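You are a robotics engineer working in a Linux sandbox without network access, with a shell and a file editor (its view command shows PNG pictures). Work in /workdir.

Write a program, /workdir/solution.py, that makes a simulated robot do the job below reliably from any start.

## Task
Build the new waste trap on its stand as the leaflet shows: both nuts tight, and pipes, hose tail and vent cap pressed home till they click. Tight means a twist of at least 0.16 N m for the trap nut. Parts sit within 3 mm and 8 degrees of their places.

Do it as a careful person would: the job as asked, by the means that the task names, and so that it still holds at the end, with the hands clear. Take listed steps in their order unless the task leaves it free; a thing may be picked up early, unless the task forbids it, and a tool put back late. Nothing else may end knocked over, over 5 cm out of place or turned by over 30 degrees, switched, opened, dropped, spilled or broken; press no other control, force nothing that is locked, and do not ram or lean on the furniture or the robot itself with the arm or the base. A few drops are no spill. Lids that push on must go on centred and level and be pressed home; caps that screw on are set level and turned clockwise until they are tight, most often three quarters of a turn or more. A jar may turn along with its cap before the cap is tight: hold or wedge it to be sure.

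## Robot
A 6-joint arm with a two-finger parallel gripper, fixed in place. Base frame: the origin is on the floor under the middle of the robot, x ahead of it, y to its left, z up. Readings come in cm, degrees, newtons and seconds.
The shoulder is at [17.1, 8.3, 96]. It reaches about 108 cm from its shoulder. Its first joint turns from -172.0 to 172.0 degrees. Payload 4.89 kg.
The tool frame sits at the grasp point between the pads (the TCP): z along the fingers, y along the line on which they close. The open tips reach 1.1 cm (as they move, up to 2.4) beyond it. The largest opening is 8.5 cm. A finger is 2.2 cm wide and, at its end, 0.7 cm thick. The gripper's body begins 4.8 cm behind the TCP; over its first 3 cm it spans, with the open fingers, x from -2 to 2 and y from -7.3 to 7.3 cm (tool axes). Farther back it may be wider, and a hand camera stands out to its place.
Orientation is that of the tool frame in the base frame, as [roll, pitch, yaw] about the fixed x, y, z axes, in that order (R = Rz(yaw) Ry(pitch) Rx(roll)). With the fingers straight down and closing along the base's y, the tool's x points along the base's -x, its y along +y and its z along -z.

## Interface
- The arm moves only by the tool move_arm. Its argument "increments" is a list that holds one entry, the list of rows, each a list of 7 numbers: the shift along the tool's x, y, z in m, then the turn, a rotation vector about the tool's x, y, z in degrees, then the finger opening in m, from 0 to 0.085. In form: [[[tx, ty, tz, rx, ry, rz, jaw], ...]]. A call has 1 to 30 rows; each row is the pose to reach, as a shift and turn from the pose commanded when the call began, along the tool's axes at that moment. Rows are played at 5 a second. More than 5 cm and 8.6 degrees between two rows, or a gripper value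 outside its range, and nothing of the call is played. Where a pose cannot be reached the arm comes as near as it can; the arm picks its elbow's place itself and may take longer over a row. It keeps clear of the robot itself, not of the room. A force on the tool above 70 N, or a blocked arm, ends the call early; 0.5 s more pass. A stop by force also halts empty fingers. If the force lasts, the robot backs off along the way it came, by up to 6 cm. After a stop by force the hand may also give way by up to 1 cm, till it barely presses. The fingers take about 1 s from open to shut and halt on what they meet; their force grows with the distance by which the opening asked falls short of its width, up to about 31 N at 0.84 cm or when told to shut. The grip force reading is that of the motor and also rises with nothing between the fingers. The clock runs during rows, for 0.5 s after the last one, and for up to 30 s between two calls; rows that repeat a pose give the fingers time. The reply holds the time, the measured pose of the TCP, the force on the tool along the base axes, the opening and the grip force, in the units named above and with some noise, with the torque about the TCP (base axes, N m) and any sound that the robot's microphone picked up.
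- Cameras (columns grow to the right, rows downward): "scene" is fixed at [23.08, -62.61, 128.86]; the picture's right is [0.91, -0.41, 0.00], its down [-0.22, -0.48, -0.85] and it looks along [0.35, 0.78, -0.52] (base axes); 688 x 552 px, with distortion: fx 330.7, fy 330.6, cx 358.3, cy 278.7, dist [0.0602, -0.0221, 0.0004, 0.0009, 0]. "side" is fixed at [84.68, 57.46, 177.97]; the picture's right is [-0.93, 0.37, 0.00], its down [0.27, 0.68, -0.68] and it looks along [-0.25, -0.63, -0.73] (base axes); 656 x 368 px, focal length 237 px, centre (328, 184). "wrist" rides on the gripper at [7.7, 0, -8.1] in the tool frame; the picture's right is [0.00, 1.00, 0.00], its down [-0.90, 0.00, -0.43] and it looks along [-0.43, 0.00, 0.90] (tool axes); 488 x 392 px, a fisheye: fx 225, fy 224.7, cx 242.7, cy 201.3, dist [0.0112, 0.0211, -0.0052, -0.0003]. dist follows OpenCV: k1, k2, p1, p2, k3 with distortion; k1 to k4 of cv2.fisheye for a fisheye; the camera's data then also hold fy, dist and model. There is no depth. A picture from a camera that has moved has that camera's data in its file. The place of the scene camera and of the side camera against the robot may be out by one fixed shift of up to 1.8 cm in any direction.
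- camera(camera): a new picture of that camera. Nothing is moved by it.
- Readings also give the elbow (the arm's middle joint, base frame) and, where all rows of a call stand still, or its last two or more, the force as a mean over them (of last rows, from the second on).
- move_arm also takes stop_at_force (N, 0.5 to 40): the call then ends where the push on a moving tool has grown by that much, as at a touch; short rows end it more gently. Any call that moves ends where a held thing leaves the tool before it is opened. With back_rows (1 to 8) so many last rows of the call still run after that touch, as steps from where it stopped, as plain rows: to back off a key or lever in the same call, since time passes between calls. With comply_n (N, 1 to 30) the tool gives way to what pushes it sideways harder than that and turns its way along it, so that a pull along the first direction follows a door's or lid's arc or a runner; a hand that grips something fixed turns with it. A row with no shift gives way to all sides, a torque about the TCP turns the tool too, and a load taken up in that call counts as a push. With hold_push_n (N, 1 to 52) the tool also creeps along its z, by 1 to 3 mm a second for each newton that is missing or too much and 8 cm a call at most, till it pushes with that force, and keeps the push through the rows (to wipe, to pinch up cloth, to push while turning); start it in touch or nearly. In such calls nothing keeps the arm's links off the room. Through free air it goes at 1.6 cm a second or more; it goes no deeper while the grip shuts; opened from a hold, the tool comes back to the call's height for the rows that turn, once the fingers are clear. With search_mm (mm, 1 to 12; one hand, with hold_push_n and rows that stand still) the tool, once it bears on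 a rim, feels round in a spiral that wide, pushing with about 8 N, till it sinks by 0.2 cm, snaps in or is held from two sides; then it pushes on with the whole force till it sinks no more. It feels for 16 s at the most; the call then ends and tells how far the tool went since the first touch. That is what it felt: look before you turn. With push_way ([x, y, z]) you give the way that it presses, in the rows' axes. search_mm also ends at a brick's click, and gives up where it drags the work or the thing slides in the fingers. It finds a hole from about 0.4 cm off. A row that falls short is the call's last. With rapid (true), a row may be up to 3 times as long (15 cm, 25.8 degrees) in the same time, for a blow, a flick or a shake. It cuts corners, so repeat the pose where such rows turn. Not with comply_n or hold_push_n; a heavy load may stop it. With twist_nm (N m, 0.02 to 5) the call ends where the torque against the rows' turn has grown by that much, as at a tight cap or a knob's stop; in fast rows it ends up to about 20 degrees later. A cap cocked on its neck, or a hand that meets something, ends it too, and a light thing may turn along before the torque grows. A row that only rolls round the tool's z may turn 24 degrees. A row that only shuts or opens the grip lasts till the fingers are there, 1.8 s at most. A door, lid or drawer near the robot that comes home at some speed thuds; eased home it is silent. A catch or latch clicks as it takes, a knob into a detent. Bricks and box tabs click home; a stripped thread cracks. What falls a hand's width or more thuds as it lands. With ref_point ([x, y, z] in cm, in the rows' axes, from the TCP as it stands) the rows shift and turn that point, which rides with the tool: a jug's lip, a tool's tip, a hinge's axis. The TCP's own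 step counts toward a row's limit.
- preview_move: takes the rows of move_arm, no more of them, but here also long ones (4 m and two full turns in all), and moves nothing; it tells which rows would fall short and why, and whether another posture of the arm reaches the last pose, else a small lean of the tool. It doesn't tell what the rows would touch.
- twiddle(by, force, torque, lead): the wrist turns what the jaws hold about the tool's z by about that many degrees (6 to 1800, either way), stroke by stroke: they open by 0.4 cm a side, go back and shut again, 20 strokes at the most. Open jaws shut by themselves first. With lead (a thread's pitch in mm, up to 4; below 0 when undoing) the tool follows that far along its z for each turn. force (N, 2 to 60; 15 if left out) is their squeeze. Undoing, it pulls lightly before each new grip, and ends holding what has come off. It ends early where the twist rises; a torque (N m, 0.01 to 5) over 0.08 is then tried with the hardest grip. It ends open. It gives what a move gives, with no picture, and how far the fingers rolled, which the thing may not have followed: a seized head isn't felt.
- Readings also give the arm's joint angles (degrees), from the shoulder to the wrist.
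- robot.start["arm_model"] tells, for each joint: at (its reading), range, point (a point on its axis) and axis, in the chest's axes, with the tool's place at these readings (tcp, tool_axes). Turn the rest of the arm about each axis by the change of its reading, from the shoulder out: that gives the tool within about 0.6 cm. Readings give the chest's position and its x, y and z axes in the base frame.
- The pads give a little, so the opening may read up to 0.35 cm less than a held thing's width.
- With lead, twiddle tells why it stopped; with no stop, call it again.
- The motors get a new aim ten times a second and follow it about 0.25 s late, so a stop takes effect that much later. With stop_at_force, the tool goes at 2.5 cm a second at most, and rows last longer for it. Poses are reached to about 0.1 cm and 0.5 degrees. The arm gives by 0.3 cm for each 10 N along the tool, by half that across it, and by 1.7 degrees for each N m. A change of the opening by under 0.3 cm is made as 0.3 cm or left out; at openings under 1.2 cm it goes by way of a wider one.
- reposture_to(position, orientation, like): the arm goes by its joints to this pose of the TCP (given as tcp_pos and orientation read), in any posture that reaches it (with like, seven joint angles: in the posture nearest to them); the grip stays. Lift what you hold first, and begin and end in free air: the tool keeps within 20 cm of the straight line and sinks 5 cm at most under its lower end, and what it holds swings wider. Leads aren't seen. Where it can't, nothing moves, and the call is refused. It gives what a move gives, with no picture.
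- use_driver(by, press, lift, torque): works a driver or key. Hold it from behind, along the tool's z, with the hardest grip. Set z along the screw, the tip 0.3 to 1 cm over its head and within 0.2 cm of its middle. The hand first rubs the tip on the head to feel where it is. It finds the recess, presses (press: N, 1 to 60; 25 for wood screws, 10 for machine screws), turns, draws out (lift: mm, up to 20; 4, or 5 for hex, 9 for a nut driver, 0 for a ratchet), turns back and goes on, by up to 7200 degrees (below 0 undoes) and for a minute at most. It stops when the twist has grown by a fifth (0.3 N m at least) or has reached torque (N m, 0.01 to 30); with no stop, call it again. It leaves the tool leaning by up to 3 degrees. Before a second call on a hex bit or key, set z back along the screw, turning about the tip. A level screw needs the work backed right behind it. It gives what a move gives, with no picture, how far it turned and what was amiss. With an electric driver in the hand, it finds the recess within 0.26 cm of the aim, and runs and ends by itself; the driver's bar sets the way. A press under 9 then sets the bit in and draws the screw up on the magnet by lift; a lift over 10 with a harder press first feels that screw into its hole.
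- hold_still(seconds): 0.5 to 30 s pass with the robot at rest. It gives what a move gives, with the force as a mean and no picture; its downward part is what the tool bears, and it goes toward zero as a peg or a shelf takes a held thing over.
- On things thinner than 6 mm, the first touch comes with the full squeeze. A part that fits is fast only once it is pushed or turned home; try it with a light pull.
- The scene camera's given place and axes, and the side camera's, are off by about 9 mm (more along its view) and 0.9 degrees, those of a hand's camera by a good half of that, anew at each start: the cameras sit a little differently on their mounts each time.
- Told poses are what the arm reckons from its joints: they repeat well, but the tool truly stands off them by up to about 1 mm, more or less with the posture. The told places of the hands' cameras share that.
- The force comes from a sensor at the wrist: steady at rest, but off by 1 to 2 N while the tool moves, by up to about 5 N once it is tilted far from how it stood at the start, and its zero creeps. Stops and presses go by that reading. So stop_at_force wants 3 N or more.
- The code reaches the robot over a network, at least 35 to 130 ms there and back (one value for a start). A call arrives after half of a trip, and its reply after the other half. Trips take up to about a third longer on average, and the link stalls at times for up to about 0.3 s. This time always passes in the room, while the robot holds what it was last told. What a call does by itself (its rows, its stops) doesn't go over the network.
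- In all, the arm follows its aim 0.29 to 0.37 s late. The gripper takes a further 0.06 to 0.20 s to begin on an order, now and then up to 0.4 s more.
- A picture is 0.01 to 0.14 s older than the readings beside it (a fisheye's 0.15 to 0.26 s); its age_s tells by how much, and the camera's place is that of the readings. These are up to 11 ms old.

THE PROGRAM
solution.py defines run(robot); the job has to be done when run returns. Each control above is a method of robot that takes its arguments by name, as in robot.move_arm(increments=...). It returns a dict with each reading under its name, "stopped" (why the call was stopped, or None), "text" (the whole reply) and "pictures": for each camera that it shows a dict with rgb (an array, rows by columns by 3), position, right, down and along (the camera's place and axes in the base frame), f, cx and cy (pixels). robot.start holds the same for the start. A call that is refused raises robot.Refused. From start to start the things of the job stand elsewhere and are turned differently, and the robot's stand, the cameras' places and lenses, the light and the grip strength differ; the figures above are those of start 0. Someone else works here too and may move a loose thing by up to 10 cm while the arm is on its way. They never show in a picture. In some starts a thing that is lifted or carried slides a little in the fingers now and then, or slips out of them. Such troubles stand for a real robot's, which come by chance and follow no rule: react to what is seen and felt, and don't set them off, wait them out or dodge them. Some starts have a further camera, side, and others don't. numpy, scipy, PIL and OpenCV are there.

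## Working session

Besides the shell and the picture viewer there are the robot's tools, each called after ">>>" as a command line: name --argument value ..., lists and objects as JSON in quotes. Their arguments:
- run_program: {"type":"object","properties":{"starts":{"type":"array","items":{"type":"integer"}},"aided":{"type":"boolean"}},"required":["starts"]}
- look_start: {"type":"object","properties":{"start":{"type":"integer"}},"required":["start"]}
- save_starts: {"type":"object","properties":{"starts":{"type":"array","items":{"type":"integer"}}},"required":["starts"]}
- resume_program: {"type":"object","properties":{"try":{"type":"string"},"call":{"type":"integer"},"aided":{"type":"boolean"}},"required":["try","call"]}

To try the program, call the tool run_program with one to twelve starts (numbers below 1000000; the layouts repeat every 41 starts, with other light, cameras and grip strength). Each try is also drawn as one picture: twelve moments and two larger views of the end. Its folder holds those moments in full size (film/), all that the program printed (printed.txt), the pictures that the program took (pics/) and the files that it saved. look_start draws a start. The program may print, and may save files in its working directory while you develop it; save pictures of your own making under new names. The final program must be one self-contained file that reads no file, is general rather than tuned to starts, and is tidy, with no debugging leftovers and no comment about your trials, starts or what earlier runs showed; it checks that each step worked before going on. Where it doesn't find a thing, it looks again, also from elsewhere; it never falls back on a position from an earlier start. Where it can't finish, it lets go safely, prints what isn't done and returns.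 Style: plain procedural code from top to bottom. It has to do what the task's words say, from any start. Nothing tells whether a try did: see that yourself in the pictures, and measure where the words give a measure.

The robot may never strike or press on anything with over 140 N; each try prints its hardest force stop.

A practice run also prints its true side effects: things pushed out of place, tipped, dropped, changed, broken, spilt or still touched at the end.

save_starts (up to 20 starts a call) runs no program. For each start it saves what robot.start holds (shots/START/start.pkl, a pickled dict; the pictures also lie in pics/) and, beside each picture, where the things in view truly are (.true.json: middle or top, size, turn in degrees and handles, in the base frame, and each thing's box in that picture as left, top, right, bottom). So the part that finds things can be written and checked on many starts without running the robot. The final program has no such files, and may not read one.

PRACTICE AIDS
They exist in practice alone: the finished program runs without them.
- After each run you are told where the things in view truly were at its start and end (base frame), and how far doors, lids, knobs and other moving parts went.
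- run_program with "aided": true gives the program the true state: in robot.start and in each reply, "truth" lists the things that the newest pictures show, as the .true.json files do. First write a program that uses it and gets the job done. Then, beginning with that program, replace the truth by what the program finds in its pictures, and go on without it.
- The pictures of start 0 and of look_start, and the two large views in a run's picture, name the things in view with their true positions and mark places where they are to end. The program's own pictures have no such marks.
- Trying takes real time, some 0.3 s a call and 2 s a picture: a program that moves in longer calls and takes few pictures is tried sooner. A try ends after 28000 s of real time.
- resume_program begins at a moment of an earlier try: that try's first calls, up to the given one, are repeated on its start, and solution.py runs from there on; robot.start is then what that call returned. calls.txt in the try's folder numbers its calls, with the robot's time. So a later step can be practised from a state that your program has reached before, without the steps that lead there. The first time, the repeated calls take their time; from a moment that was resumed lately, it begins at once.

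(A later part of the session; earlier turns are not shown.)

```bash
cd /workdir && cat src/j_job.py
```

```text
# ---------------------------------------------------------------- turning, pressing and checking

def spun(pose, angle, part):
    """The pose turned about the upright axis of a part."""
    return nudged(pose, [0, 0, 0, 0, 0, np.radians(angle)], part.pose[0])


def from_above(part, point, opening, sweep=0.0):
    """A tool pose with the fingertips at a point of the part, free to go round the part's axis by sweep."""
    tips, own, options = placed(np.array(point), part.pose), riders_of(part), []
    for lean, spin in itertools.product((0, 6, 12) if sweep == 0 else (0,), range(0, 360, 10)):
        rot = turn(np.cross(outward(tips), Z) * lean) @ turn(Z * spin) @ DOWN
        tool = tips - rot[:, 2] * fingertip(opening), rot
        poses = [spun(tool, by, part) for by in np.linspace(0, sweep, 5 if sweep else 1)]
        gap = clearance(poses + [backed(tool, 5), backed(poses[-1], 5)], opening, without(surroundings(), *own)).min()
        free = gap > 0 and abs(posture(poses[-1]).roll - posture(tool).roll + sweep) < 90
        if free and clearance([tool], opening, own)[0] > 0:
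            beside = abs(rot[:, 1] @ part.pose[1][:, 0]) * bool(part.kind.rolls)
            options.append((strain(tool, gap) + lean / 6 + beside + np.abs(rot - job.pose[1]).max() / 8, tool))
    if not options:
        raise Trouble(f"the {part.name} cannot be reached from above")
    return min(options, key=lambda option: option[0])[1]


def inspect(part, step):
    """Looks at a part that has been let go. Tells whether it sits in its seat, sunk in or not."""
    views = look_at(placed(part.kind.middle * [1, 1, 1.6], part.pose), 2 + bool(part.kind.rolls), part)
    follow_stand(views)
    others, seat, depths = surroundings(but=part), seat_of(step)[0], np.arange(0, step.sinks + 0.01, 0.45)
    best = best_of([new_thing(part.name, (seat - Z * depth, part.pose[1])) for depth in depths],
                   functools.partial(match, leeway=(0.2, 0.2, 0.2, 3, 3, 6), span=0.4), views, others)
    if best.share < 0.6:
        other = best_of(jostled(best, 0.6, 15), match, views, others)
        best = other if other.merit > 1.2 * best.merit + 4 else best
    part.pose, tilt = best.pose, angle_between(best.pose[1][:, 2], Z)
    off = placed(Z * part.kind.middle[2], part.pose) - seat - Z * part.kind.middle[2]
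    dpart("inspect", best); dlog("  off", off, tilt) #D
    return best.share > 0.42 and np.linalg.norm(off[:2]) < 0.25 and -step.sinks - 0.33 < off[2] < 0.3 and tilt < 6.5


def roll_by(angle, **options):
    """Turns the hand about its own axis, clockwise as it looks; returns the reply and how far it turned."""
    before, step = posture(job.pose).roll, 10 if options else 22
    turns = np.linspace(0, angle, int(np.ceil(abs(angle) / step)) + 1)[1:]
    reply = play([[0, 0, 0, 0, 0, by] for by in turns], **options)
    return reply, posture(job.pose).roll - before


def screw_down(nut, step):
    """Turns a nut clockwise, stroke by stroke, until it is tight."""
    width, stroke, nut.pose = nut.kind.grips[0][2], 300, (nut.pose[0], np.eye(3))
    tool, job.jaw = from_above(nut, Z * 0.7, width + 1, -stroke), width + 1
    travel(backed(tool, 5))
    close_in(tool, width + 1)
    travel_left, sunk = step.sinks - (seat_of(step)[0][2] - nut.pose[0][2]), 0
    for count in range(7):
        grip("nut", width)
        reply, turned = roll_by(stroke, hold_push_n=4 if count < 4 else 8, twist_nm=0.24)
        twist, sunk = abs(play([[0] * 6] * 2)["wrist_torque"][2]), tool[0][2] - job.pose[0][2]
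        tight = reply["stopped"] and twist > 0.19
        if tight and sunk < travel_left - 0.45:
            tight, turned = False, turned + roll_by(-max(turned, 1))[1]
        twist -= abs(set_jaw(width + 1)["wrist_torque"][2])
        job.threaded |= sunk > 0.2
        dlog("stroke", turned, twist, job.pose[0] - tool[0]) #D
        if tight and twist > 0.19:
            return go(backed(job.pose, 5), 1.5)
        if turned > 5:
            roll_by(-turned)
        go(shifted(tool, -Z * np.clip(sunk, 0, travel_left)))
    raise Trouble("a nut does not get tight")


# The inlet pipe carries the hose tail far out on its branch, so it has to be turned more exactly.
YAW_WITHIN = {"inlet pipe": 1.0, "outlet tee": 2.2}


def yaw_error(pipe, step):
    return wrap(heading(seat_of(step)[1][:, 0]) - heading(pipe.pose[1][:, 0]))


def measure_turn(pipe, step):
    """Looks how far a pipe has to be turned in its socket for its branch to point the right way."""
    group, fits = riders_of(pipe), []
    views, others = look_at(placed(pipe.kind.middle * [1, 1, 1.6], pipe.pose), 3, pipe), without(surroundings(), *group)
    for by in (0, 8, -8, 16, -16, 24, -24, 32, -32):
        copies = copies_of(group)
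        carry(copies, spun(pipe.pose, by, pipe))
        fit([(copies, (0.1, 0.1, 0.1, 1, 1, 6))], views, reaches_for(pipe, views, 0.5), others,
            frame=(pipe.pose[0], np.eye(3)))
        merit = sum(agreement(copy, views, others + without(copies, copy))[2] for copy in copies)
        fits.append((merit, wrap(heading(copies[0].pose[1][:, 0]) - heading(pipe.pose[1][:, 0]))))
    carry(group, spun(pipe.pose, max(fits)[1], pipe))
    dlog("turn", pipe.name, "m %.0f" % max(fits)[0], "yaw error", yaw_error(pipe, step), dtruth(pipe)) #D
    return yaw_error(pipe, step)


def handle_of(pipe):
    """Where the fingertips hold a pipe to turn it, and the width there."""
    riders = [part.name for part in riders_of(pipe)]
    if pipe.name == "inlet pipe":
        return ((RISER_X, 0, 8), 2.86) if "bowl" in riders else ((0, 0, 7.3), 5.2)
    return ((0, 0, 7.6), 4.2) if "vent cap" in riders else ((0, 0, 9.3), 2.8)


def turn_pipe(pipe, step, within):
    """Turns a pipe in its socket until its branch points the right way. Tells whether it had to be turned."""
    point, width = handle_of(pipe)
    for attempt in range(5):
        error = measure_turn(pipe, step)
        if abs(error) < within + 0.25 * attempt:
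            return attempt > 0
        tool, job.jaw = from_above(pipe, point, width + 1.2, error), width + 1.2
        travel(backed(tool, 5))
        close_in(tool, width + 1.2)
        grip(pipe.name, width)
        before = job.pose
        follow([spun(before, by, pipe) for by in np.linspace(0, error, int(abs(error) / 8) + 2)[1:]], 2, twist_nm=0.8)
        carry(riders_of(pipe), spun(pipe.pose, rotvec_of(job.pose[1] @ before[1].T)[2], pipe))
        release(width + 1.2)
    raise Trouble(f"the {pipe.name} does not turn the right way")


# Where the fingertips press on a part: the jaw's opening and the height on the part.
PRESS_ON = {"inlet pipe": (3.5, 8.6), "outlet tee": (3.3, 9.1), "hose tail": (0, 5.0), "vent cap": (0, 3.1),
            "gasket": (3.5, 0.8), "bowl": (5.8, 4.6)}
CLICKING = ("inlet pipe", "outlet tee", "hose tail", "vent cap")


def joints_built():
    return [part for part in job.built if part.name in CLICKING]


def press(part, clicks):
    """Presses a part down with the fingertips, harder and harder, until so many joints have clicked."""
    opening, height = PRESS_ON[part.name]
    tool, job.jaw = from_above(part, Z * (height + 0.5), opening), opening
    travel(backed(tool, 4))
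    go(shifted(tool, Z * 0.3), 1)
    idle = job.force[2]
    lower(1.6)
    dlog("touch", job.pose[0] - tool[0]) #D
    for force in (18, 26, 34, 42):
        if job.clicks < clicks:
            push_down(idle + force, 6)
    if opening:
        push_down(idle + 2, 4)
        set_jaw(opening + 1.2)
    go(backed(tool, 4), 1)


def check_joints():
    """Makes sure that the pipes point the right way and that whatever has come undone is pressed home again."""
    joints = joints_built()
    for _ in range(4):
        follow_stand(look_at(job.stand.pose[0] + Z * 2))
        turned = [turn_pipe(pipe, pipe.step, 1.7 * YAW_WITHIN[pipe.name]) for pipe in joints if pipe.kind.rolls]
        if not any(turned) and job.clicks >= len(joints):
            job.in_doubt = False
            return
        for part in joints:
            if job.clicks < len(joints):
                stack = {"inlet pipe": ("gasket", "bowl"), "outlet tee": ("vent cap",)}.get(part.name, ())
                press([top for top in job.built if top is part or top.name in stack][-1], len(joints))
    raise Trouble("a joint does not stay home")


def confirm(part, step):
    """Makes sure that a part is in its seat. One that has taken its thread or has clicked must be."""
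    fast = job.threaded or job.clicks > len(joints_built())
    if not inspect(part, step) and not fast:
        job.seated = None
        raise Trouble(f"the {part.name} does not sit in its place")


def finish(part, step):
    """Screws down or presses home a part that sits in its seat, as it needs."""
    if part.name == "nut":
        screw_down(part, step)
    if part.kind.rolls:
        turn_pipe(part, step, YAW_WITHIN[part.name])
    if part.name in CLICKING and job.clicks <= len(joints_built()):
        snaps = job.snaps
        press(part, len(joints_built()) + 1)
        if job.snaps == snaps:
            raise Trouble(f"the {part.name} has not clicked")
    if step.sinks:
        confirm(part, step)
    if part.kind.rolls:
        job.in_doubt |= abs(yaw_error(part, step)) > 1.7 * YAW_WITHIN[part.name]
    elif part.name != "gasket":
        part.pose = shifted(seat_of(step), -Z * step.sinks)


# ---------------------------------------------------------------- the job

def fit_part(step):
    """Does one step of the leaflet, or what is left of it."""
    if job.seated is None:
        for part in stranded_parts() if step.name == "inlet pipe" else ():
            move_away(part.name, middle_of(part))
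        fetch(step)
        insert(step)
        job.seated = job.handled
    part = job.seated
    confirm(part, step)
    finish(part, step)
    part.step, job.seated, job.handled, job.misses, job.threaded = step, None, None, [], False
    job.loose, job.built = without(job.loose, part), job.built + [part]
    job.in_doubt |= not steps_left()


def back_off():
    """Gets the hand out of whatever it was doing and puts down what it holds."""
    if not job.held and job.jaw < job.width - 0.2:
        set_jaw(job.width + 0.8, 3)
    ways = [shifted(job.pose, Z * 5), backed(job.pose, 5)]
    gaps = clearance(ways, job.width, surroundings(but=job.held))
    if gaps.max() > -9:
        move(ways[int(gaps[0] == -9 if job.held else gaps[1] > min(gaps[0], 0.5))], 1)
    if job.held:
        set_aside()


def recover(thorough):
    """After trouble: finds the part that was last handled and checks what is built.
    If thorough, a part that lies amiss on the stand is taken off first."""
    back_off()
    part = job.handled
    if part and job.seated is None and any(part is other for other in job.loose):
        review(look_at(middle_of(part), 3, part), part)
        if thorough and any(part is other for other in job.loose) and middle_of(part)[2] > job.stand.pose[0][2] - 1:
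            move_away(part.name, middle_of(part))
    check_built()


def build():
    troubles, troubled = 0, False
    while steps_left() or job.in_doubt:
        try:
            if troubled:
                recover(troubles > 1)
            troubled = False
            if job.in_doubt and job.seated is None:
                check_joints()
            if steps_left():
                dstep(steps_left()[0]) #D
                fit_part(steps_left()[0])
                troubles = 0
        except (Trouble, job.robot.Refused) as trouble:
            print(f"Trying again: {trouble}.")
            dlog("TROUBLE", trouble) #D
            troubles, troubled = troubles + 1, True
            job.troubles += 1
            if troubles > 11 or job.troubles > 50:
                raise Trouble("too many tries have failed") from trouble


def withdraw():
    """Lets go of whatever is held and lifts the hand clear of the work."""
    try:
        back_off()
    except (Trouble, job.robot.Refused):
        if job.held:
            lower(30)
            release(job.widths[1])
    travel(perch(shifted(job.pose, -outward(job.pose[0]) * 12), BENCH_HEIGHT + 36, True))


def run(robot):
    vars(job).update(robot=robot, board=None, leaflet=None, built=[], loose=[], held=None, handled=None, seated=None,
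                     misses=[], threaded=False, clicks=0, snaps=0, in_doubt=False, searches=0, troubles=0, jaw=8.5,
                     camera_error=(np.zeros(3), np.eye(3)))
    if dresume(robot): return #D
    measure_arm(robot.start)
    note(robot.start)
    try:
        learn_the_bench()
        build()
        print("The trap is built.")
    except (Trouble, robot.Refused) as trouble:
        undone = ", ".join(step.title for step in steps_left()) or "a joint is not home"
        print(f"Stopped: {trouble}. Not done: {undone}.")
    try:
        withdraw()
    except (Trouble, robot.Refused) as trouble:
        print(f"The hand stays where it is: {trouble}.")
```

```bash
cd /workdir && cat src/f_plan.py src/c_arm.py
```

```text
# ---------------------------------------------------------------- keeping clear

def surroundings(but=None):
    return [thing for thing in [job.board, job.leaflet] + job.built + job.loose if thing and thing is not but]


def arm_balls(joints):
    """The wrist and forearm as balls."""
    root = joints.knuckle - joints.across * job.arm.side
    centres = np.vstack([joints.wrist - joints.along * 4,
                         np.linspace(joints.wrist, joints.knuckle + joints.link * 4, 4),
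                         np.linspace(joints.knuckle, root - joints.across * 3, 5),
                         np.linspace(root + unit(root - joints.elbow) * 6, joints.elbow, 11)])
    return np.column_stack([centres, np.full(len(centres), 5.0)])


def clearance(poses, opening, things, load=np.zeros((0, 3))):
    """For each tool pose, the least gap between the things and the hand, its load and the arm; -9 if out of reach."""
    hand = np.vstack([hand_balls(round(opening, 1)), np.pad(load, ((0, 0), (0, 1)))])
    gaps, within = np.full(len(poses), -9.0), [k for k, pose in enumerate(poses) if reachable(pose)]
    if within:
        balls = np.array([np.vstack([np.column_stack([placed(hand[:, :3], poses[k]), hand[:, 3]]),
                                     arm_balls(posture(poses[k]))]) for k in within])
        gaps[within] = (distance_to(balls[..., :3], things) - balls[..., 3]).min(1)
    return gaps


def backed(pose, distance):
    return shifted(pose, -pose[1][:, 2] * distance)


def outward(point):
    return unit((point - job.arm.base) * [1, 1, 0])


def perch(pose, height, upright):
    """The pose raised to a height, if asked with the fingers straight down, and drawn in till it is within reach."""
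    pose = (np.array([*pose[0][:2], max(pose[0][2], height)]),
            turn(Z * lean_and_spin(pose)[1]) @ DOWN if upright else pose[1])
    options = [shifted(pose, -outward(pose[0]) * pull) for pull in (0, 2, 4, 7, 10, 14, 19, -4, -8)]
    return next((option for option in options if reachable(option)), pose)


def is_clear(route, margin, gaps_at):
    """Whether straight lines through the poses keep a margin from everything; near the two ends less will do."""
    poses, ends = [pose for a, b in zip(route, route[1:]) for pose in leg(a, b, 2)], [route[0], route[-1]]
    if not all(reachable(pose) for pose in poses):
        return False
    away = np.array([[np.linalg.norm(pose[0] - end[0]) for end in ends] for pose in poses])
    needed = np.minimum((np.maximum(gaps_at(ends), -1) + margin * 0.07 * away).min(1) - 0.1, margin)
    return (gaps_at(poses) >= needed).all()


def way_out(pose, gaps_at):
    """The pose itself or, if something hangs over it, one close by from which the hand can rise."""
    options = [pose, backed(pose, 8)] + [shifted(pose, level(azimuth) * 8) for azimuth in range(0, 360, 45)]
    return next((option for option in options
                 if is_clear([pose, option, perch(option, BENCH_HEIGHT + 30, False)], 0.7, gaps_at)), pose)


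def detours(start, goal, gaps_at):
    """Lists of poses to pass on the way, the lowest first."""
    if np.linalg.norm(goal[0] - start[0]) < 14:
        yield []
    first, last = way_out(start, gaps_at), way_out(goal, gaps_at)
    for upright, height in itertools.product((False, True), job.board.pose[0][2] + np.arange(13, 42, 4)):
        inner = [perch(first, height, True), perch(last, height, True)] * upright
        yield [first, perch(first, height, False), *inner, perch(last, height, False), last]


def find_route(start, goal, opening, things, load=np.zeros((0, 3))):
    """Poses to go through in straight lines so that nothing is touched, or None."""
    gaps_at = functools.partial(clearance, opening=opening, things=things, load=load)
    return next((route + [goal] for margin in (2.2, 0.7) for route in detours(start, goal, gaps_at)
                 if is_clear([start, *route, goal], margin, gaps_at)), None)


def viewpoints(spot, count, but=None):
    """Tool poses from which the camera sees the spot closely and from unlike sides."""
    options, things = [], surroundings()
    blockers = solid_of(thing for thing in surroundings(but) if distance_to(spot[None], [thing])[0] > 1.5)
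    for spin in range(0, 360, 30):
        rots = [(turn(np.cross(outward(spot), Z) * lean) @ turn(Z * spin) @ DOWN, distance)
                for distance in (7, 10, 14, 19) for lean in (0, 20, 40)]
        poses = [(spot - rot @ [0, 0, distance], rot) for rot, distance in rots]
        for pose in itertools.islice(itertools.compress(poses, clearance(poses, 8.5, things) > 2), 1):
            sight = spot - placed(CAMERA, pose)
            blocked = ray_lengths(spot - sight, unit(sight + np.vstack([np.eye(3), -np.eye(3)])), blockers)
            options.append((pose, sight, np.linalg.norm(sight) * 2 + 60 * np.mean(blocked < np.linalg.norm(sight))))
    chosen, spin = [], lean_and_spin(job.pose)[1]
    while options and len(chosen) < count:
        costs = [cost + abs(lean_and_spin(pose)[1] - spin) / 25
                 - min([angle_between(sight, other) for _, other in chosen] + [45]) for pose, sight, cost in options]
        chosen.append(options.pop(int(np.argmin(costs)))[:2])
        spin = lean_and_spin(chosen[-1][0])[1]
    return [pose for pose, _ in chosen]


# ---------------------------------------------------------------- choosing a grasp
# A grasp is the pose of the tool in the frame of the part.

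def ways_to_grip(part, pitch):
    """The ways the hand could come at a part, pitch degrees apart: their cost, the turn of the hand and the grip."""
    up, length = part.pose[1][2], part.kind.middle[2] * 2
    azimuths, slants = heading(up) + np.arange(0, 360, pitch), np.arange(0, 181, pitch)
    for azimuth, slant, flip in itertools.product(azimuths, slants, (1, -1)):
        along = -np.cos(np.radians(slant)) * Z - np.sin(np.radians(slant)) * level(azimuth)
        grips = [(0.4 * rank, level(azimuth + 90) * flip, grip) for rank, grip in enumerate(part.kind.grips)
                 if flip > 0 or 0 < slant < 180]
        if slant == 90 and part.kind.endwise:
            grips.append((1.0, Z * flip, (0, 1, length, flip * length / 2)))
        for cost, side, grip in grips:
            rot = np.array([np.cross(side, along), side, along]).T
            lean, skew = angle_between(along, -up), 90 - angle_between(side, up)
            if lean < 73 and abs(skew) < 32:
                camera_low = max(angle_between(rot @ CAMERA, Z) - 55, 0)
                yield cost + (lean / 64) ** 2 + (slant / 85) ** 2 + (skew / 36) ** 2 + camera_low / 80, rot, grip


def place_pads(part, grip, rot, opening, step, things):
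    """The best grasp with this turn of the hand on this stretch of the part, and its cost."""
    low, high, width, offset = grip
    axis = rot[2, [0, 2]]
    line = np.arange(low + 0.05, high, 0.1)[:, None] * axis
    tips = np.mgrid[line[:, 0].min() - 0.9:line[:, 0].max() + 1:0.15,
                    line[:, 1].min() + 0.25:line[:, 1].max() + 2:0.1].reshape(2, -1).T
    across, ahead = (line - tips[:, None]).transpose(2, 0, 1)
    depth = np.minimum(1.1 - np.abs(across), np.minimum(-ahead, 2.8 + ahead))
    spare = tips @ axis - 1.1 * abs(axis[0]) + min(-3.75 * axis[1], 0) - step.pads_above
    cost = (1.7 - np.minimum(depth.max(1), 0.7) / 0.7 - 0.04 * np.minimum((depth > 0.1).sum(1), 16)
            + np.maximum(step.drop - spare, 0) + 0.05 * np.abs(across).min(1))
    keep = (depth.max(1) > 0.24) & (spare > 0)
    tips, cost = tips[keep], cost[keep]
    own = part.kind.points @ rot
    own = own[(np.abs(own[:, 1]) > width / 2 + 0.12) & (np.abs(own[:, 1]) < opening / 2 + 1.3) & (offset == 0)]
    own_gap = np.maximum(np.abs(own[:, 0] - tips[:, :1]) - 1.1, own[:, 2] - tips[:, 1:]).min(1, initial=1)
    tips, cost = tips[own_gap > 0.15], (cost + np.maximum(0.5 - own_gap, 0))[own_gap > 0.15]
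    if not len(tips):
        return None
    tcps = np.column_stack([tips[:, 0], np.full(len(tips), offset), tips[:, 1] - fingertip(width)])
    probes = np.vstack([pad_points(width, 3), pad_points(opening, 3)])
    gap = distance_to(placed((tcps[:, None] + probes) @ rot.T, part.pose), things).min(1)
    cost = np.where(gap > 0.14, cost + 1.5 * np.maximum(0.5 - gap, 0), np.inf)
    return (cost.min(), (rot @ tcps[cost.argmin()], rot)) if cost.min() < np.inf else None


def strain(pose, gap):
    """What a tool pose costs for being near an obstacle or a limit of the arm."""
    joints = posture(pose)
    return (0.6 * max(1 - gap, 0) + 0.15 * max(4 - joints.spare, 0) + 0.02 * max(abs(joints.roll) - 145, 0)
            + 3 * max(abs(joints.across @ pose[1][:, 2]) - 0.7, 0))


def best_goal(part, grasp, widths, step, start):
    """The best of a step's goals for a part held in this grasp, as (cost, pose of the part), or None."""
    goals = [(cost, goal, compose(goal, grasp)) for cost, goal in step.goals(part, grasp)]
    things, options = surroundings(but=part), []
    for opening, lift, back in ((widths[0], step.drop, 0), (widths[1], step.drop, 0), (widths[1], step.drop, 5),
                                (widths[0], step.mouth + 1, 0), (widths[0], step.mouth + 4, 0)):
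        gaps = clearance([backed(shifted(tool, Z * lift), back) for _, _, tool in goals], opening, things)
        goals = [(cost + strain(backed(shifted(tool, Z * lift), back), gap) / 3, goal, tool)
                 for (cost, goal, tool), gap in zip(goals, gaps) if gap > 0.12]
    for cost, goal, tool in goals:
        eye, spot = placed(CAMERA, shifted(tool, Z * step.mouth)), goal[0] + Z * (step.mouth + 0.5)
        blocked = ray_lengths(eye, unit(spot + spokes(Z, 6) - eye), solid_of(things)) < np.linalg.norm(spot - eye) - 2
        options.append((cost + blocked.mean() + abs(lean_and_spin(tool)[1] - lean_and_spin(start)[1]) / 900, goal))
    return min(options, key=lambda option: option[0], default=None)


def plan_grasp(part, step, pitch=15):
    """The best way to take a part for a step: its pose as it is to be taken, the grasp and the two jaw widths."""
    twins = [part] + [end_for_end(part)] * part.kind.even
    tries = [(cost + 0.4 * (room < 1), twin, rot, grip, min(grip[2] + room, 8.5)) for twin in twins
             for cost, rot, grip in ways_to_grip(twin, pitch) for room in (1.5, 0.7)[:1 + (grip[2] < 7.8)]]
    things, best = surroundings(but=part), SimpleNamespace(cost=np.inf)
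    near = [thing for thing in things if distance_to(middle_of(part)[None], [thing])[0] < 12]
    for cost, twin, rot, grip, opening in sorted(tries, key=lambda entry: entry[0]):
        if cost > best.cost - 0.3:
            break
        within = reachable(backed((middle_of(part), twin.pose[1] @ rot), 4))
        pads = within and place_pads(twin, grip, rot, opening, step, near)
        if not pads or cost + pads[0] > best.cost:
            continue
        grasp, tool = pads[1], compose(twin.pose, pads[1])
        gaps = np.append(clearance([backed(tool, back) for back in (0, 2, 4, 6)], opening, things),
                         clearance([tool, shifted(tool, Z * 4)], grip[2], things))
        links = hand_balls(round(grip[2], 1))[len(pad_points(1)):]
        if gaps.min() < 0.12 or (tube_distance(placed(links[:, :3], grasp), part.kind.solid) < links[:, 3] + 0.2).any():
            continue
        cost += pads[0] + strain(tool, gaps[1:4].min()) + 3 * sum(alike(tool, miss, 2.5, 25) for miss in job.misses)
        goal = cost < best.cost and best_goal(part, grasp, (grip[2], opening), step, tool)
        if goal and cost + goal[0] < best.cost:
            best = SimpleNamespace(cost=cost + goal[0], pose=twin.pose, grasp=grasp, widths=(grip[2], opening))
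            best.goal = goal[1] #D
    return best if best.cost < np.inf else None


def aside_goals(part, grasp):
    """Poses in which a held part could be put down on a free spot of the board: best upright, but a pipe lying."""
    spots = flat_grid(np.zeros(3), 10, 36, 2).reshape(-1, 3)
    room = distance_to(placed(spots + Z * 0.6, job.board.pose), surroundings(but=part)[1:])
    room = np.minimum(room, tube_distance(spots, KINDS["board"].solid))
    merit, goals = np.minimum(room, 11) - 0.15 * np.abs(spots[:, 0] + 2) - 0.03 * np.abs(spots[:, 1]), []
    azimuth = heading(grasp[1][:, 2]) if abs(grasp[1][2, 1]) > 0.7 else heading(grasp[1][:, 1]) - 90
    for _ in range(3):
        spot = spots[merit.argmax()]
        merit[np.linalg.norm(spots - spot, axis=1) < 12] = -np.inf
        for tilt, yaw in itertools.product((0, 30, -30, 60, -60, 90, -90, 135, -135, 180), range(0, 360, 45)):
            rot = turn(Z * yaw) @ turn(Y * tilt) @ turn(Z * -azimuth)
            points = part.kind.points @ rot.T
            origin = placed(spot, job.board.pose) - (rot @ part.kind.middle) * [1, 1, 0] - Z * points[:, 2].min()
            if (rot @ grasp[1])[2, 2] < -0.25 and distance_to(points + origin + Z, surroundings(but=part)).min() > 0.9:
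                goals.append((abs(abs(tilt) - 90) / 30 if part.kind.rolls else abs(tilt) / 15, (origin, rot)))
    return goals


ASIDE = SimpleNamespace(goals=aside_goals, mouth=0, pads_above=-9, drop=0.2)


# ---------------------------------------------------------------- the arm

def measure_arm(start):
    model = start["arm_model"]
    point = np.array(model["point"]) + start["chest position"]
    axis = np.array(model["axis"])
    tcp = np.array(model["tcp"]) + start["chest position"]
    job.arm = SimpleNamespace(
        base=point[0], side=(point[6] - point[0]) @ axis[1],
        upper=np.linalg.norm(np.cross(point[3] - point[1], axis[1])),
        fore=np.linalg.norm(np.cross(point[4] - point[3], axis[1])),
        knuckle=(point[4] - point[6]) @ axis[5], hand=(tcp - point[5]) @ axis[6])


def posture(pose):
    """Base angle, wrist roll and the joints' places for a tool pose; None where the arm cannot go."""
    arm, along = job.arm, pose[1][:, 2]
    wrist = pose[0] - along * arm.hand
    out = wrist - arm.base
    if np.hypot(*out[:2]) < 28:
        return None
    base_angle = heading(out) - np.degrees(np.arcsin(arm.side / np.hypot(*out[:2])))
    ahead, across = level(base_angle), level(base_angle + 90)
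    if abs(across @ along) > 0.9:
        return None
    link = unit(np.cross(across, along))
    knuckle = wrist + link * arm.knuckle
    reach = np.array([(knuckle - arm.base) @ ahead, knuckle[2] - arm.base[2]])
    span = np.linalg.norm(reach)
    roll = np.degrees(np.arctan2(np.cross(link, pose[1][:, 0]) @ along, link @ pose[1][:, 0]))
    if not 24 < span < arm.upper + arm.fore - 0.8:
        return None
    rise = np.arctan2(reach[1], reach[0]) + np.arccos(
        (arm.upper ** 2 + span ** 2 - arm.fore ** 2) / (2 * arm.upper * span))
    elbow = arm.base + arm.upper * (ahead * np.cos(rise) + Z * np.sin(rise))
    return SimpleNamespace(base_angle=base_angle, roll=roll, wrist=wrist, knuckle=knuckle, elbow=elbow,
                           along=along, link=link, across=across, spare=arm.upper + arm.fore - span)


def reachable(pose):
    joints = posture(pose)
    return joints is not None and abs(joints.roll) < 168


def lean_and_spin(pose):
    """Splits an orientation into a lean off the vertical and a spin that keeps the wrist roll in range."""
    lean = swing(-Z, pose[1][:, 2])
    spin = heading((turn(-lean) @ pose[1] @ DOWN)[:, 0])
    joints = posture(pose)
    if joints is not None:
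        spin += 360 * np.round((joints.base_angle - joints.roll - spin) / 360)
    return lean, spin


def leg(a, b, step=4.5):
    """Poses along a straight line from a to b, one for each row."""
    (lean_a, spin_a), (lean_b, spin_b) = lean_and_spin(a), lean_and_spin(b)
    sweep = np.linalg.norm(lean_b - lean_a) + abs(spin_b - spin_a)
    count = int(np.ceil(max(np.linalg.norm(b[0] - a[0]) / step, sweep / 8, 1)))
    return [(a[0] + t * (b[0] - a[0]),
             turn(lean_a + t * (lean_b - lean_a)) @ turn(Z * (spin_a + t * (spin_b - spin_a))) @ DOWN)
            for t in np.arange(1, count + 1) / count]


def listen(reply):
    """Keeps count of the joints that are heard to click home or to come undone."""
    sounds = " ".join(line for line in reply["text"].splitlines() if line.startswith("heard"))
    job.snaps += sounds.count("snap")
    job.clicks += sounds.count("snap") - sounds.count("pop")
    job.in_doubt |= "pop" in sounds
    return reply


def note(reply):
    job.pose = (np.array(reply["tcp_pos"], float),
                Rotation.from_euler("xyz", reply["orientation"], degrees=True).as_matrix())
    job.width = reply["grip_width"]
    job.force = np.array(reply["wrist_force"], float)
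    if job.held:
        job.held.pose = compose(job.pose, job.hold)
    dreply(reply) #D
    return listen(reply)


def came_free(reply):
    return "left the tool" in str(reply["stopped"])


def check_hold(reply):
    """Notices when the held part has slipped out; it is then to be looked for below the hand."""
    if came_free(reply):
        note(job.robot.hold_still(seconds=1))
    if job.width < min(job.grip_width - 0.3, 0.4):
        part, job.held = job.held, None
        part.pose = shifted(part.pose, Z * (job.board.pose[0][2] + 1.5 - middle_of(part)[2]))
        raise Trouble(f"the {part.name} slipped out of the fingers")


def play(rows, **options):
    """Plays rows of (shift in cm, turn in degrees) along the tool's axes with the present jaw order."""
    rows = [[*(float(v) / 100 for v in row[:3]), *(float(v) for v in row[3:]), job.jaw / 100] for row in rows]
    reply = note(job.robot.move_arm(increments=[rows], **options))
    if job.held:
        check_hold(reply)
    if "blocked" in str(reply["stopped"]):
        raise Trouble("the arm is blocked")
    return reply


def follow(poses, rest=1, **options):
    """Moves through the poses and returns the last reply; a stop ends the move."""
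    poses = list(poses) + [poses[-1]] * rest
    for first in range(0, len(poses), 30):
        back = invert(job.pose)
        steps = [compose(back, pose) for pose in poses[first:first + 30]]
        reply = play([[*shift, *rotvec_of(rot)] for shift, rot in steps], **options)
        if reply["stopped"]:
            break
    return reply


def move(pose, step=4.5, **options):
    return follow(leg(job.pose, pose, step), **options)


def set_jaw(opening, rows=2):
    job.jaw = float(np.clip(opening, 0, 8.5))
    return play([[0] * 6] * rows)
```

```bash
cd /workdir && cat src/b_shapes.py src/d_sight.py
```

```text
# ---------------------------------------------------------------- shapes
# Things are made of tubes: rows of origin, axis, inner radius, outer radius and length.
# A part's frame has its origin at the bottom, z up as it is fitted and x along its branch, if it has one.

def tube(start, end, inner, outer, origin=(0, 0, 0), axis=Z):
    return [*(origin + unit(axis) * start), *unit(axis), inner, outer, end - start]


def tubes_at(tubes, pose):
    return np.hstack([placed(tubes[:, :3], pose), tubes[:, 3:6] @ pose[1].T, tubes[:, 6:]])


def spokes(axis, count):
    first = unit(np.cross(axis, [0.31, 0.53, 0.79]))
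    angles = np.arange(count)[:, None] * 2 * np.pi / count
    return np.cos(angles) * first + np.sin(angles) * np.cross(axis, first)


def skin(tubes, spacing, inset=0.0):
    """Points all over the tubes."""
    points = []
    for row in tubes:
        inner, outer, length = row[6:]
        trim = min(inset, length / 2)
        heights = np.linspace(trim, length - trim, int(length / spacing) + 2)
        radii = np.linspace(outer - inset, min(inner + inset, outer - inset), int((outer - inner) / spacing) + 2)
        for radius, height in [(radii[0], h) for h in heights] + [(r, h) for r in radii[1:] for h in heights[[0, -1]]]:
            points.append(row[:3] + row[3:6] * height + radius * spokes(row[3:6], int(6.3 * radius / spacing) + 1))
    return np.vstack(points)


def tube_distance(points, tubes):
    """Distance from each point to the nearest of the tubes; below zero inside."""
    inner, outer, length = tubes[:, 6:].T
    inner = np.where(inner > 0, inner, -outer)
    along = points @ tubes[:, 3:6].T - (tubes[:, :3] * tubes[:, 3:6]).sum(1)
    square = (points ** 2).sum(-1)[..., None] - 2 * points @ tubes[:, :3].T + (tubes[:, :3] ** 2).sum(1)
    a = np.abs(np.sqrt(np.maximum(square - along ** 2, 0)) - (outer + inner) / 2) - (outer - inner) / 2
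    b = np.abs(along - length / 2) - length / 2
    return np.where((a > 0) & (b > 0), np.hypot(a, b), np.maximum(a, b)).min(-1)


def box_distance(points, box):
    pose, half = box
    beyond = np.abs((points - pose[0]) @ pose[1]) - half
    return np.linalg.norm(np.maximum(beyond, 0), axis=-1) + np.minimum(beyond.max(-1), 0)


def ray_lengths(eye, rays, tubes, shrink=0.0):
    """How far each ray from the eye runs before it meets one of the tubes."""
    offset, axes = eye - tubes[:, :3], tubes[:, 3:6]
    height = (offset * axes).sum(1)
    beside = offset - height[:, None] * axes
    climb = rays @ axes.T + 1e-9
    a, b, c = np.maximum(1 - climb ** 2, 1e-12), rays @ beside.T, (beside ** 2).sum(1)

    def span(radius):
        root = np.sqrt(np.maximum(b * b - a * (c - radius ** 2), 0))
        return (-b - root) / a, (root - b) / a

    low, high = (shrink - height) / climb, (tubes[:, 8] - shrink - height) / climb
    (near, far), (bore_near, bore_far) = span(tubes[:, 7] - shrink), span((tubes[:, 6] + shrink) * (tubes[:, 6] > 0))
    enter, leave = np.maximum(near, np.minimum(low, high)), np.minimum(far, np.maximum(low, high))
    enter = np.where((bore_near <= enter) & (enter < bore_far), bore_far, enter)
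    return np.where((enter < leave) & (enter > 0), enter, np.inf).min(1, initial=np.inf)


def block(xs, ys, zs, rot=np.eye(3)):
    spans = np.array([xs, ys, zs], float)
    return (rot @ spans.mean(1), rot), np.ptp(spans, axis=1) / 2


def kind(colour, tubes, bulk=(), boxes=(), tilts=(0,), rolls=(), grips=(), even=False, shiny=False, endwise=False):
    """The tubes and the top of the first box have edges that can be seen; the bulk only takes up room.
    tilts and, for a part with a branch, rolls are the ways it can rest. An even part is the same either way up.
    grips are stretches of its axis: from, to, width between the pads, pads' middle off the axis."""
    solid = np.reshape([*tubes, *bulk], (-1, 9))
    points = skin(solid, 0.5) if len(solid) else np.zeros((1, 3))
    return SimpleNamespace(colour=colour, tubes=np.reshape(tubes, (-1, 9)), solid=solid, boxes=boxes, points=points,
                           middle=(points.min(0) + points.max(0)) / 2, size=np.linalg.norm(np.ptp(points, axis=0)),
                           tilts=tilts, rolls=rolls, grips=grips, even=even, shiny=shiny, endwise=endwise)


SOCKET_Y, RISER_X = 4.6, 6.2
BEND = [(0, SOCKET_Y * np.cos(a), -3.6 - SOCKET_Y * np.sin(a)) for a in np.linspace(0, np.pi, 7)]
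STAND_HEIGHT, BOARD_THICKNESS, BENCH_HEIGHT = 10.97, 1.1, 75.0
KINDS = {
    "board": kind("teal", [tube(0, 3.4, 0, 1.6, (7, -19, 0)), tube(0, 3.4, 0, 1.6, (7, 17, 0)),
                           tube(0, 1.3, 1.8, 2.6, (6, 33.8, 0)), tube(0, 0.8, 0.7, 1.3, (-10, -23.5, 0)),
                           tube(0, 1, 0, 2.1, (-9.5, 4.6, 0)), tube(0, 1, 0, 2.1, (-9.5, -4.6, 0)),
                           tube(0, 1, 0, 2.4, (-9.5, 23.5, 0))],
                  boxes=[block((-14.33, 14.33), (-41.52, 41.52), (-1, 0)), block((-14.8, 14.8), (-42, 42), (-2, 0)),
                         block((-17.3, 45), (-60, 60), (-9, -BOARD_THICKNESS))]),
    "leaflet": kind("plain", [], boxes=[block((0.3, 31), (-21, 21), (-8, 1), turn(Y * -60))]),
    "stand": kind("plain", [tube(*span, 2.51, (0, y, 0)) for y in (SOCKET_Y, -SOCKET_Y)
                           for span in ((-3.6, -0.42, 1.95), (-0.42, 0, 2.26))],
                  [tube(-0.4, 2.8, 0, 2.1, a, np.subtract(b, a)) for a, b in zip(BEND, BEND[1:])],
                  [block((-6, 6), (-10.5, 10.5), (-STAND_HEIGHT, -10.17)), block((-2.8, 2.8), (-3, 3), (-10.2, -7)),
                   block((-6, -4.2), (-10.5, 10.5), (-STAND_HEIGHT, -10.17))]),
    "seal": kind("red", [tube(0.05, 0.82, 1.93, 2.2)], [tube(0, 0.87, 2.04, 2.09)], tilts=(0, 20),
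                 grips=[(0, 0.9, 0.62, 1.89)], even=True),
    "nut": kind("plain", [tube(0, 1.8, 2.5, 2.86), tube(1.8, 2.03, 1.93, 2.86)], tilts=(0, 20, 90, 160, 180),
                grips=[(0, 2.1, 5.72, 0)], endwise=True),
    "inlet pipe": kind("plain", [tube(0, 7.8, 1.7, 1.9), tube(7.8, 8.6, 1.7, 2.6),
                                tube(1.8, 6.2, 0, 0.91, (0, 0, 4.77), (1, 0, 0.126)),
                                tube(5.4, 7.95, 0.7, 1.1, (RISER_X, 0, 0))],
                       tilts=(0, 45, 65, 85, 97), rolls=(78, -78), grips=[(7.8, 8.6, 5.2, 0), (0, 7.8, 3.8, 0)]),
    "outlet tee": kind("plain", [tube(0, 4.55, 1.6, 1.9), tube(4.55, 8.8, 0, 2.1), tube(8.8, 10.6, 1.07, 1.4),
                                tube(1.5, 5.2, 1.6, 1.85, (0, 0, 6.8), X)], [tube(8.7, 9.2, 0, 1.2)],
                       tilts=(0, 70, 90, 105), rolls=(88, -88),
                       grips=[(8.8, 10.6, 2.8, 0), (4.55, 8.8, 4.2, 0), (0, 4.55, 3.8, 0)]),
    "check valve": kind("blue", [tube(0.07, 2.6, 0, 0.6)], tilts=(0, 65, 90), grips=[(0, 2.7, 1.2, 0)],
                        even=True, endwise=True),
    "vent float": kind("yellow", [tube(0.1, 2.28, 0, 1.0)], tilts=(0, 30, 90), grips=[(0.1, 2.3, 2.0, 0)],
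                       even=True, endwise=True),
    "hose tail": kind("plain", [tube(0, 2.9, 1.18, 1.44), tube(3.2, 5.0, 0.6, 0.88)], [tube(2.9, 3.2, 0.6, 1.1)],
                      tilts=(0, 65, 90, 115), grips=[(0, 2.85, 2.86, 0), (3.3, 5.0, 1.78, 0)], endwise=True),
    "vent cap": kind("plain", [tube(0, 2.86, 1.45, 1.75), tube(2.86, 3.08, 0, 1.52)], tilts=(0, 25, 65, 90, 115),
                     grips=[(0, 2.85, 3.5, 0)], endwise=True),
    "gasket": kind("plain", [tube(0.04, 0.74, 1.68, 2.6)], tilts=(0, 20), grips=[(0, 0.8, 1.33, 1.935)], even=True),
    "bowl": kind("plain", [tube(0, 2.24, 1.4, 1.6), tube(2.24, 4.46, 2.67, 2.89), tube(4.46, 4.6, 2.67, 4.0)],
                 [tube(2.26, 2.4, 1.42, 2.8)], tilts=(0, 40, 59, 75, 165, 180),
                 grips=[(4.45, 4.6, 8.0, 0), (2.3, 4.4, 5.78, 0), (0, 2.1, 3.2, 0)], shiny=True),
    "strainer": kind("plain", [tube(0, 1.54, 2.29, 2.55), tube(1.54, 2.45, 0, 0.37), tube(2.45, 3.6, 0, 0.79)],
                     [tube(0.02, 0.2, 0, 2.3)], tilts=(0, 20, 90, 128),
                     grips=[(2.6, 3.6, 1.58, 0), (0, 1.5, 5.1, 0)], shiny=True),
}


def new_thing(name, pose):
    return SimpleNamespace(name=name, kind=KINDS[name], pose=pose, step=None)


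def copies_of(things):
    return [new_thing(thing.name, thing.pose) for thing in things]


def without(things, *some):
    return [thing for thing in things if not any(thing is one for one in some)]


def solid_of(things):
    return np.vstack([np.zeros((0, 9))] + [tubes_at(thing.kind.solid, thing.pose) for thing in things])


def middle_of(thing):
    return placed(thing.kind.middle, thing.pose)


def end_for_end(part):
    return new_thing(part.name, compose(part.pose, (part.kind.middle * 2 * Z, turn(X * 180))))


def distance_to(points, things):
    """Distance from each point to the nearest of the things."""
    nearest = np.full(points.shape[:-1], np.inf)
    for thing in things:
        local = placed(points, invert(thing.pose))
        if len(thing.kind.solid):
            nearest = np.minimum(nearest, tube_distance(local, thing.kind.solid))
        for box in thing.kind.boxes:
            nearest = np.minimum(nearest, box_distance(local, box))
    return nearest


# ---------------------------------------------------------------- the hand

CAMERA = np.array([7.7, 0, -8.1])


def fingertip(opening):
    """How far the fingertips reach beyond the TCP; they swing on links."""
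    return np.sqrt(5.75 ** 2 - (opening / 2 - 0.57) ** 2) - 3.3


def pad_points(opening, spacing=0.75):
    """Points on the two finger pads, in the tool frame."""
    across, back = np.linspace(-1.1, 1.1, int(2.2 / spacing) + 2), np.linspace(0, 3.75, int(3.75 / spacing) + 1)
    return np.array([(x, side * (opening / 2 + y), fingertip(opening) - z)
                     for x in across for z in back for y in (0, 0.72 + 0.42 * z) for side in (1, -1)])


@functools.lru_cache
def hand_balls(opening):
    """The hand and its camera as balls (x, y, z, radius) in the tool frame."""
    half, tip = opening / 2, fingertip(opening)
    crank = np.arctan2(3.7, 4.4) - np.arcsin((half - 0.57) / 5.75) - 0.12
    knuckle, elbow = (half + 2.55, tip - 5.1), (3.06 + 3.17 * np.cos(crank), -8.35 + 3.17 * np.sin(crank))
    links = [((half + 0.8, tip - 4.1), knuckle, 0.7, 0.7), (knuckle, elbow, 0.7, 0.7), (elbow, (3.06, -8.35), 0.7, 0.7),
             ((1.32, -7.75), (half + 0.75, tip - 4.45), 1.35, 0.65), ((2.2, -8.4), (2.2, -9), 0.9, 2.3)]
    balls = [(*point, 0) for point in pad_points(opening)]
    for a, b, width, radius in links:
        count = int(np.hypot(*np.subtract(a, b)) / 0.9) + 2
        balls += [(x, side * y, z, radius) for y, z in np.linspace(a, b, count)
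                  for x in np.linspace(-width, width, 3 if width > 1 else 2) for side in (1, -1)]
    balls += [(x, y, -6, 1.1) for x in (-1, 1) for y in (-2, -1, 0, 1, 2)]
    balls += [(0, 0, -z, 4.1) for z in (11.5, 13.5, 15.5, 17.5)] + [(0, 0, -z, 4.6) for z in (20, 22, 24.5, 27)]
    balls += [(-4.7, 0, -z, 1.6) for z in (8.2, 9.6, 11)] + [(5, 0, -12.2, 1.2), (6.5, 0, -11.6, 1.2)]
    return np.array(balls + [(8.6, 0, -9.7, 2.3)])


# ---------------------------------------------------------------- pictures

def view_of(picture, tool, opening):
    """A wrist picture with the poses it was taken at."""
    axes = Rotation.from_matrix(np.array([picture["right"], picture["down"], picture["along"]]).T).as_matrix()
    told = (np.array(picture["position"], float), axes)
    return SimpleNamespace(rgb=picture["rgb"].astype(np.float32), told=told, tool=tool, opening=round(opening, 1),
                           focal=np.array([picture["f"], picture["fy"]]), dist=picture["dist"],
                           centre=np.array([picture["cx"], picture["cy"]]), hand=None, signs=None)


def take_view():
    reply = listen(job.robot.camera(camera="wrist"))
    dview(reply) #D
    return view_of(reply["pictures"]["wrist"], job.pose, job.width)


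def camera_of(view):
    return compose(view.told, job.camera_error)


def project(view, points):
    eye, axes = camera_of(view)
    local = (points - eye) @ axes
    off_axis = np.hypot(local[..., 0], local[..., 1]) + 1e-12
    angle = np.arctan2(off_axis, local[..., 2])
    bent = angle * np.polyval([*view.dist[::-1], 1], np.minimum(angle, 1.5) ** 2)
    return view.centre + view.focal * local[..., :2] * (bent / off_axis)[..., None]


def sample(image, pixels, outside=0.0, how=cv2.INTER_LINEAR):
    flat = pixels.reshape(-1, pixels.shape[-2], 2).astype(np.float32)
    values = cv2.remap(image, flat, None, how, borderValue=outside)
    return values.reshape(pixels.shape[:-1] + image.shape[2:])


def hand_range(view):
    """For each pixel, the distance beyond which the hand or the lens's rim hides things."""
    if view.hand is None:
        balls = np.vstack([hand_balls(view.opening), np.pad(pad_points(view.opening, 0.2), ((0, 0), (0, 1)))])
        balls = balls[(balls[:, 2] > -9.2) & (balls[:, 0] < 3)]
        centres = placed(balls[:, :3], view.tool)
        ranges = np.linalg.norm(centres - camera_of(view)[0], axis=1)
        radii = (balls[:, 3] + 0.17) / ranges * view.focal[0]
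        view.hand = np.zeros(view.rgb.shape[:2], np.float32)
        cv2.circle(view.hand, view.centre.astype(int), int(view.focal[0] * 1.03), 1e3, -1)
        for k, pixel in zip(np.argsort(-ranges), project(view, centres)[np.argsort(-ranges)]):
            cv2.circle(view.hand, pixel.round().astype(int), int(radii[k] + 0.5), ranges[k] - balls[k, 3], -1)
        view.hand[:3], view.hand[-3:], view.hand[:, :3], view.hand[:, -3:] = 0, 0, 0, 0
    return view.hand


def in_sight(view, points, blockers):
    """Which of the points the picture shows."""
    eye = camera_of(view)[0]
    ranges = np.linalg.norm(points - eye, axis=1)
    seen = sample(hand_range(view), project(view, points), how=cv2.INTER_NEAREST) > ranges
    seen[seen] = ray_lengths(eye, unit(points[seen] - eye), blockers, 0.015) > ranges[seen] - 0.05
    return seen


# ---------------------------------------------------------------- fitting shapes to the edges in pictures

def tube_edges(tubes, eye):
    """Points and directions along the tubes' rims and along their sides as seen from the eye."""
    points, directions = [], []
    for row in tubes:
        origin, axis, (inner, outer, length) = row[:3], row[3:6], row[6:]
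        for radius in (outer, inner)[:1 + (inner > 0)]:
            ring = spokes(axis, int(radius * 14) + 10)
            points += [origin + ring * radius, origin + ring * radius + axis * length]
            directions += [np.cross(axis, ring)] * 2
        toward = eye - origin - axis * ((eye - origin) @ axis)
        cos = min(outer / np.linalg.norm(toward), 1)
        heights = np.arange(0.2, length - 0.1, 0.35)[:, None]
        for side in (1, -1):
            flank = unit(toward) * cos + np.cross(axis, unit(toward)) * side * np.sqrt(1 - cos ** 2)
            points.append(origin + flank * outer + axis * heights)
            directions.append(axis + 0 * heights)
    return np.vstack(points), np.vstack(directions)


def top_corners(thing, index=0):
    """The corners of the top of one of a thing's boxes."""
    pose, half = thing.kind.boxes[index]
    return placed(half * np.array([[1, 1, 1], [-1, 1, 1], [-1, -1, 1], [1, -1, 1]]), compose(thing.pose, pose))


def box_edges(thing):
    corners = top_corners(thing)
    lines = [np.linspace(a, b, int(np.linalg.norm(b - a) / 0.7))[2:-2] for a, b in zip(corners, np.roll(corners, 1, 0))]
    return np.vstack(lines), np.vstack([unit(np.gradient(line, axis=0)) for line in lines])


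def expected_edges(thing, view, blockers):
    """The edges that a thing should show: points, the way across each, and which lie on its outline."""
    eye = camera_of(view)[0]
    own = solid_of([thing])
    points, directions = (box_edges(thing) if thing.name == "board" else
                          tube_edges(tubes_at(thing.kind.tubes, thing.pose), eye))
    seen = in_sight(view, points, np.vstack([own, blockers]))
    points, across = points[seen], unit(np.cross(directions, points - eye))[seen]
    misses = [np.isinf(ray_lengths(eye, unit(points + side * across - eye), own)) for side in (0.1, -0.1)]
    return points, across, misses[0] | misses[1]


def find_edges(view, points, across, reach):
    """Looks across each expected edge: the offset of the real one in pixels, its contrast, and pixels per cm."""
    pixels = project(view, points)
    step = (project(view, points + across * 0.01) - pixels) * 100
    offsets = np.arange(-reach - 1, reach + 1.01, 0.5)
    colours = sample(view.rgb, pixels[:, None] + offsets[:, None] * unit(step)[:, None], how=cv2.INTER_CUBIC)
    slope, offsets = np.linalg.norm(colours[:, 2:] - colours[:, :-2], axis=2), offsets[2:-2]
    peaks = (slope[:, 1:-1] >= slope[:, 2:]) & (slope[:, 1:-1] >= slope[:, :-2])
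    merit = peaks * np.minimum(slope[:, 1:-1], 60) * np.exp(-0.5 * (offsets / (0.6 * reach)) ** 2)
    best, rows = merit.argmax(1), np.arange(len(points))
    before, top, after = slope[rows, best], slope[rows, best + 1], slope[rows, best + 2]
    found = offsets[best] + 0.25 * (before - after) / np.minimum(before - 2 * top + after, -1e-6) * peaks[rows, best]
    return found, top * peaks[rows, best], np.linalg.norm(step, axis=1)


def nudged(pose, change, pivot):
    """The pose shifted by change[:3] and turned about the pivot by change[3:], in radians."""
    rot = turn(np.degrees(change[3:]))
    return pivot + rot @ (pose[0] - pivot) + change[:3], rot @ pose[1]


def edge_equations(thing, pivot, view, blockers, reach):
    """One row for each edge point: how it follows the thing, how it follows the camera, its offset and weight."""
    points, across, outline = expected_edges(thing, view, blockers)
    if reach > 3:
        points, across, outline = points[outline], across[outline], outline[outline]
    if not len(points):
        return np.zeros((0, 14))
    found, contrast, scale = find_edges(view, points, across, reach)
    eye, axes = camera_of(view)
    rates = [across, np.cross(points - pivot, across), -across @ axes, -np.cross(points - eye, across) @ axes]
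    weights = np.clip((contrast - 5) / 25, 0, 1) * np.where(outline, 1, 0.4)
    return np.column_stack([np.hstack(rates) * scale[:, None], found, weights])


def fit(bodies, views, reaches, others=(), with_camera=False, frame=None):
    """Moves each body onto the edges in the pictures. A body is a list of things that move as one, with the
    leeway of its pose (three times cm, three times degrees) about its middle, or about the origin and axes of
    the frame. The camera's place on the hand may be fitted too."""
    everything = [thing for things, _ in bodies for thing in things] + list(others)
    leeways = np.array([leeway for _, leeway in bodies] + [[1] * 6]) * np.repeat([1, np.pi / 180], 3)
    axes = np.kron(np.eye(2 * len(leeways)), frame[1] if frame else np.eye(3))
    firmness, total = axes / leeways.ravel() ** 2 @ axes.T, np.zeros(leeways.size)
    for reach in reaches:
        blocks = []
        pivots = [frame[0] if frame else np.mean([middle_of(thing) for thing in things], 0) for things, _ in bodies]
        for index, (things, _) in enumerate(bodies):
            for thing in things:
                blockers = solid_of(t for t in everything if t is not thing)
                rows = np.vstack([edge_equations(thing, pivots[index], view, blockers, reach) for view in views])
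                block = np.zeros((len(rows), len(total) + 2))
                block[:, 6 * index:6 * index + 6], block[:, -8:] = rows[:, :6], rows[:, 6:]
                blocks.append(block)
        rows = np.vstack(blocks)
        rates, found, weights, change = rows[:, :-2], rows[:, -2], rows[:, -1], np.zeros(len(total))
        rates[:, -6:] *= with_camera
        for softness in (1, 0.5, 0.3, 0.25, 0.25):
            weighted = rates.T * (weights / (1 + ((found - rates @ change) / (softness * reach)) ** 2))
            change = np.linalg.solve(weighted @ rates + firmness, weighted @ found - firmness @ total)
        total += change
        for index, (things, _) in enumerate(bodies):
            for thing in things:
                thing.pose = nudged(thing.pose, change[6 * index:6 * index + 6], pivots[index])
        job.camera_error = compose(job.camera_error, (change[-6:-3], turn(np.degrees(change[-3:]))))


def agreement(thing, views, others=()):
    """How well the pictures bear a thing out: the share of its outline that is found, the number of outline
    points in sight, and the number of all its edge points found less those missed."""
    hits, outlines = [np.zeros(0)], [np.zeros(0, bool)]
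    for view in views:
        points, across, outline = expected_edges(thing, view, solid_of(others))
        if len(points):
            found, contrast, scale = find_edges(view, points, across, 2.5)
            hits.append(np.clip((contrast - 5) / 8, 0, 1) * np.clip(2 - np.abs(found) / (0.45 + 0.02 * scale), 0, 1))
            outlines.append(outline)
    hits, outline = np.concatenate(hits), np.concatenate(outlines)
    return hits[outline].sum() / max(outline.sum(), 1), outline.sum(), (hits - np.where(outline, 0.5, 0.35)).sum()
```

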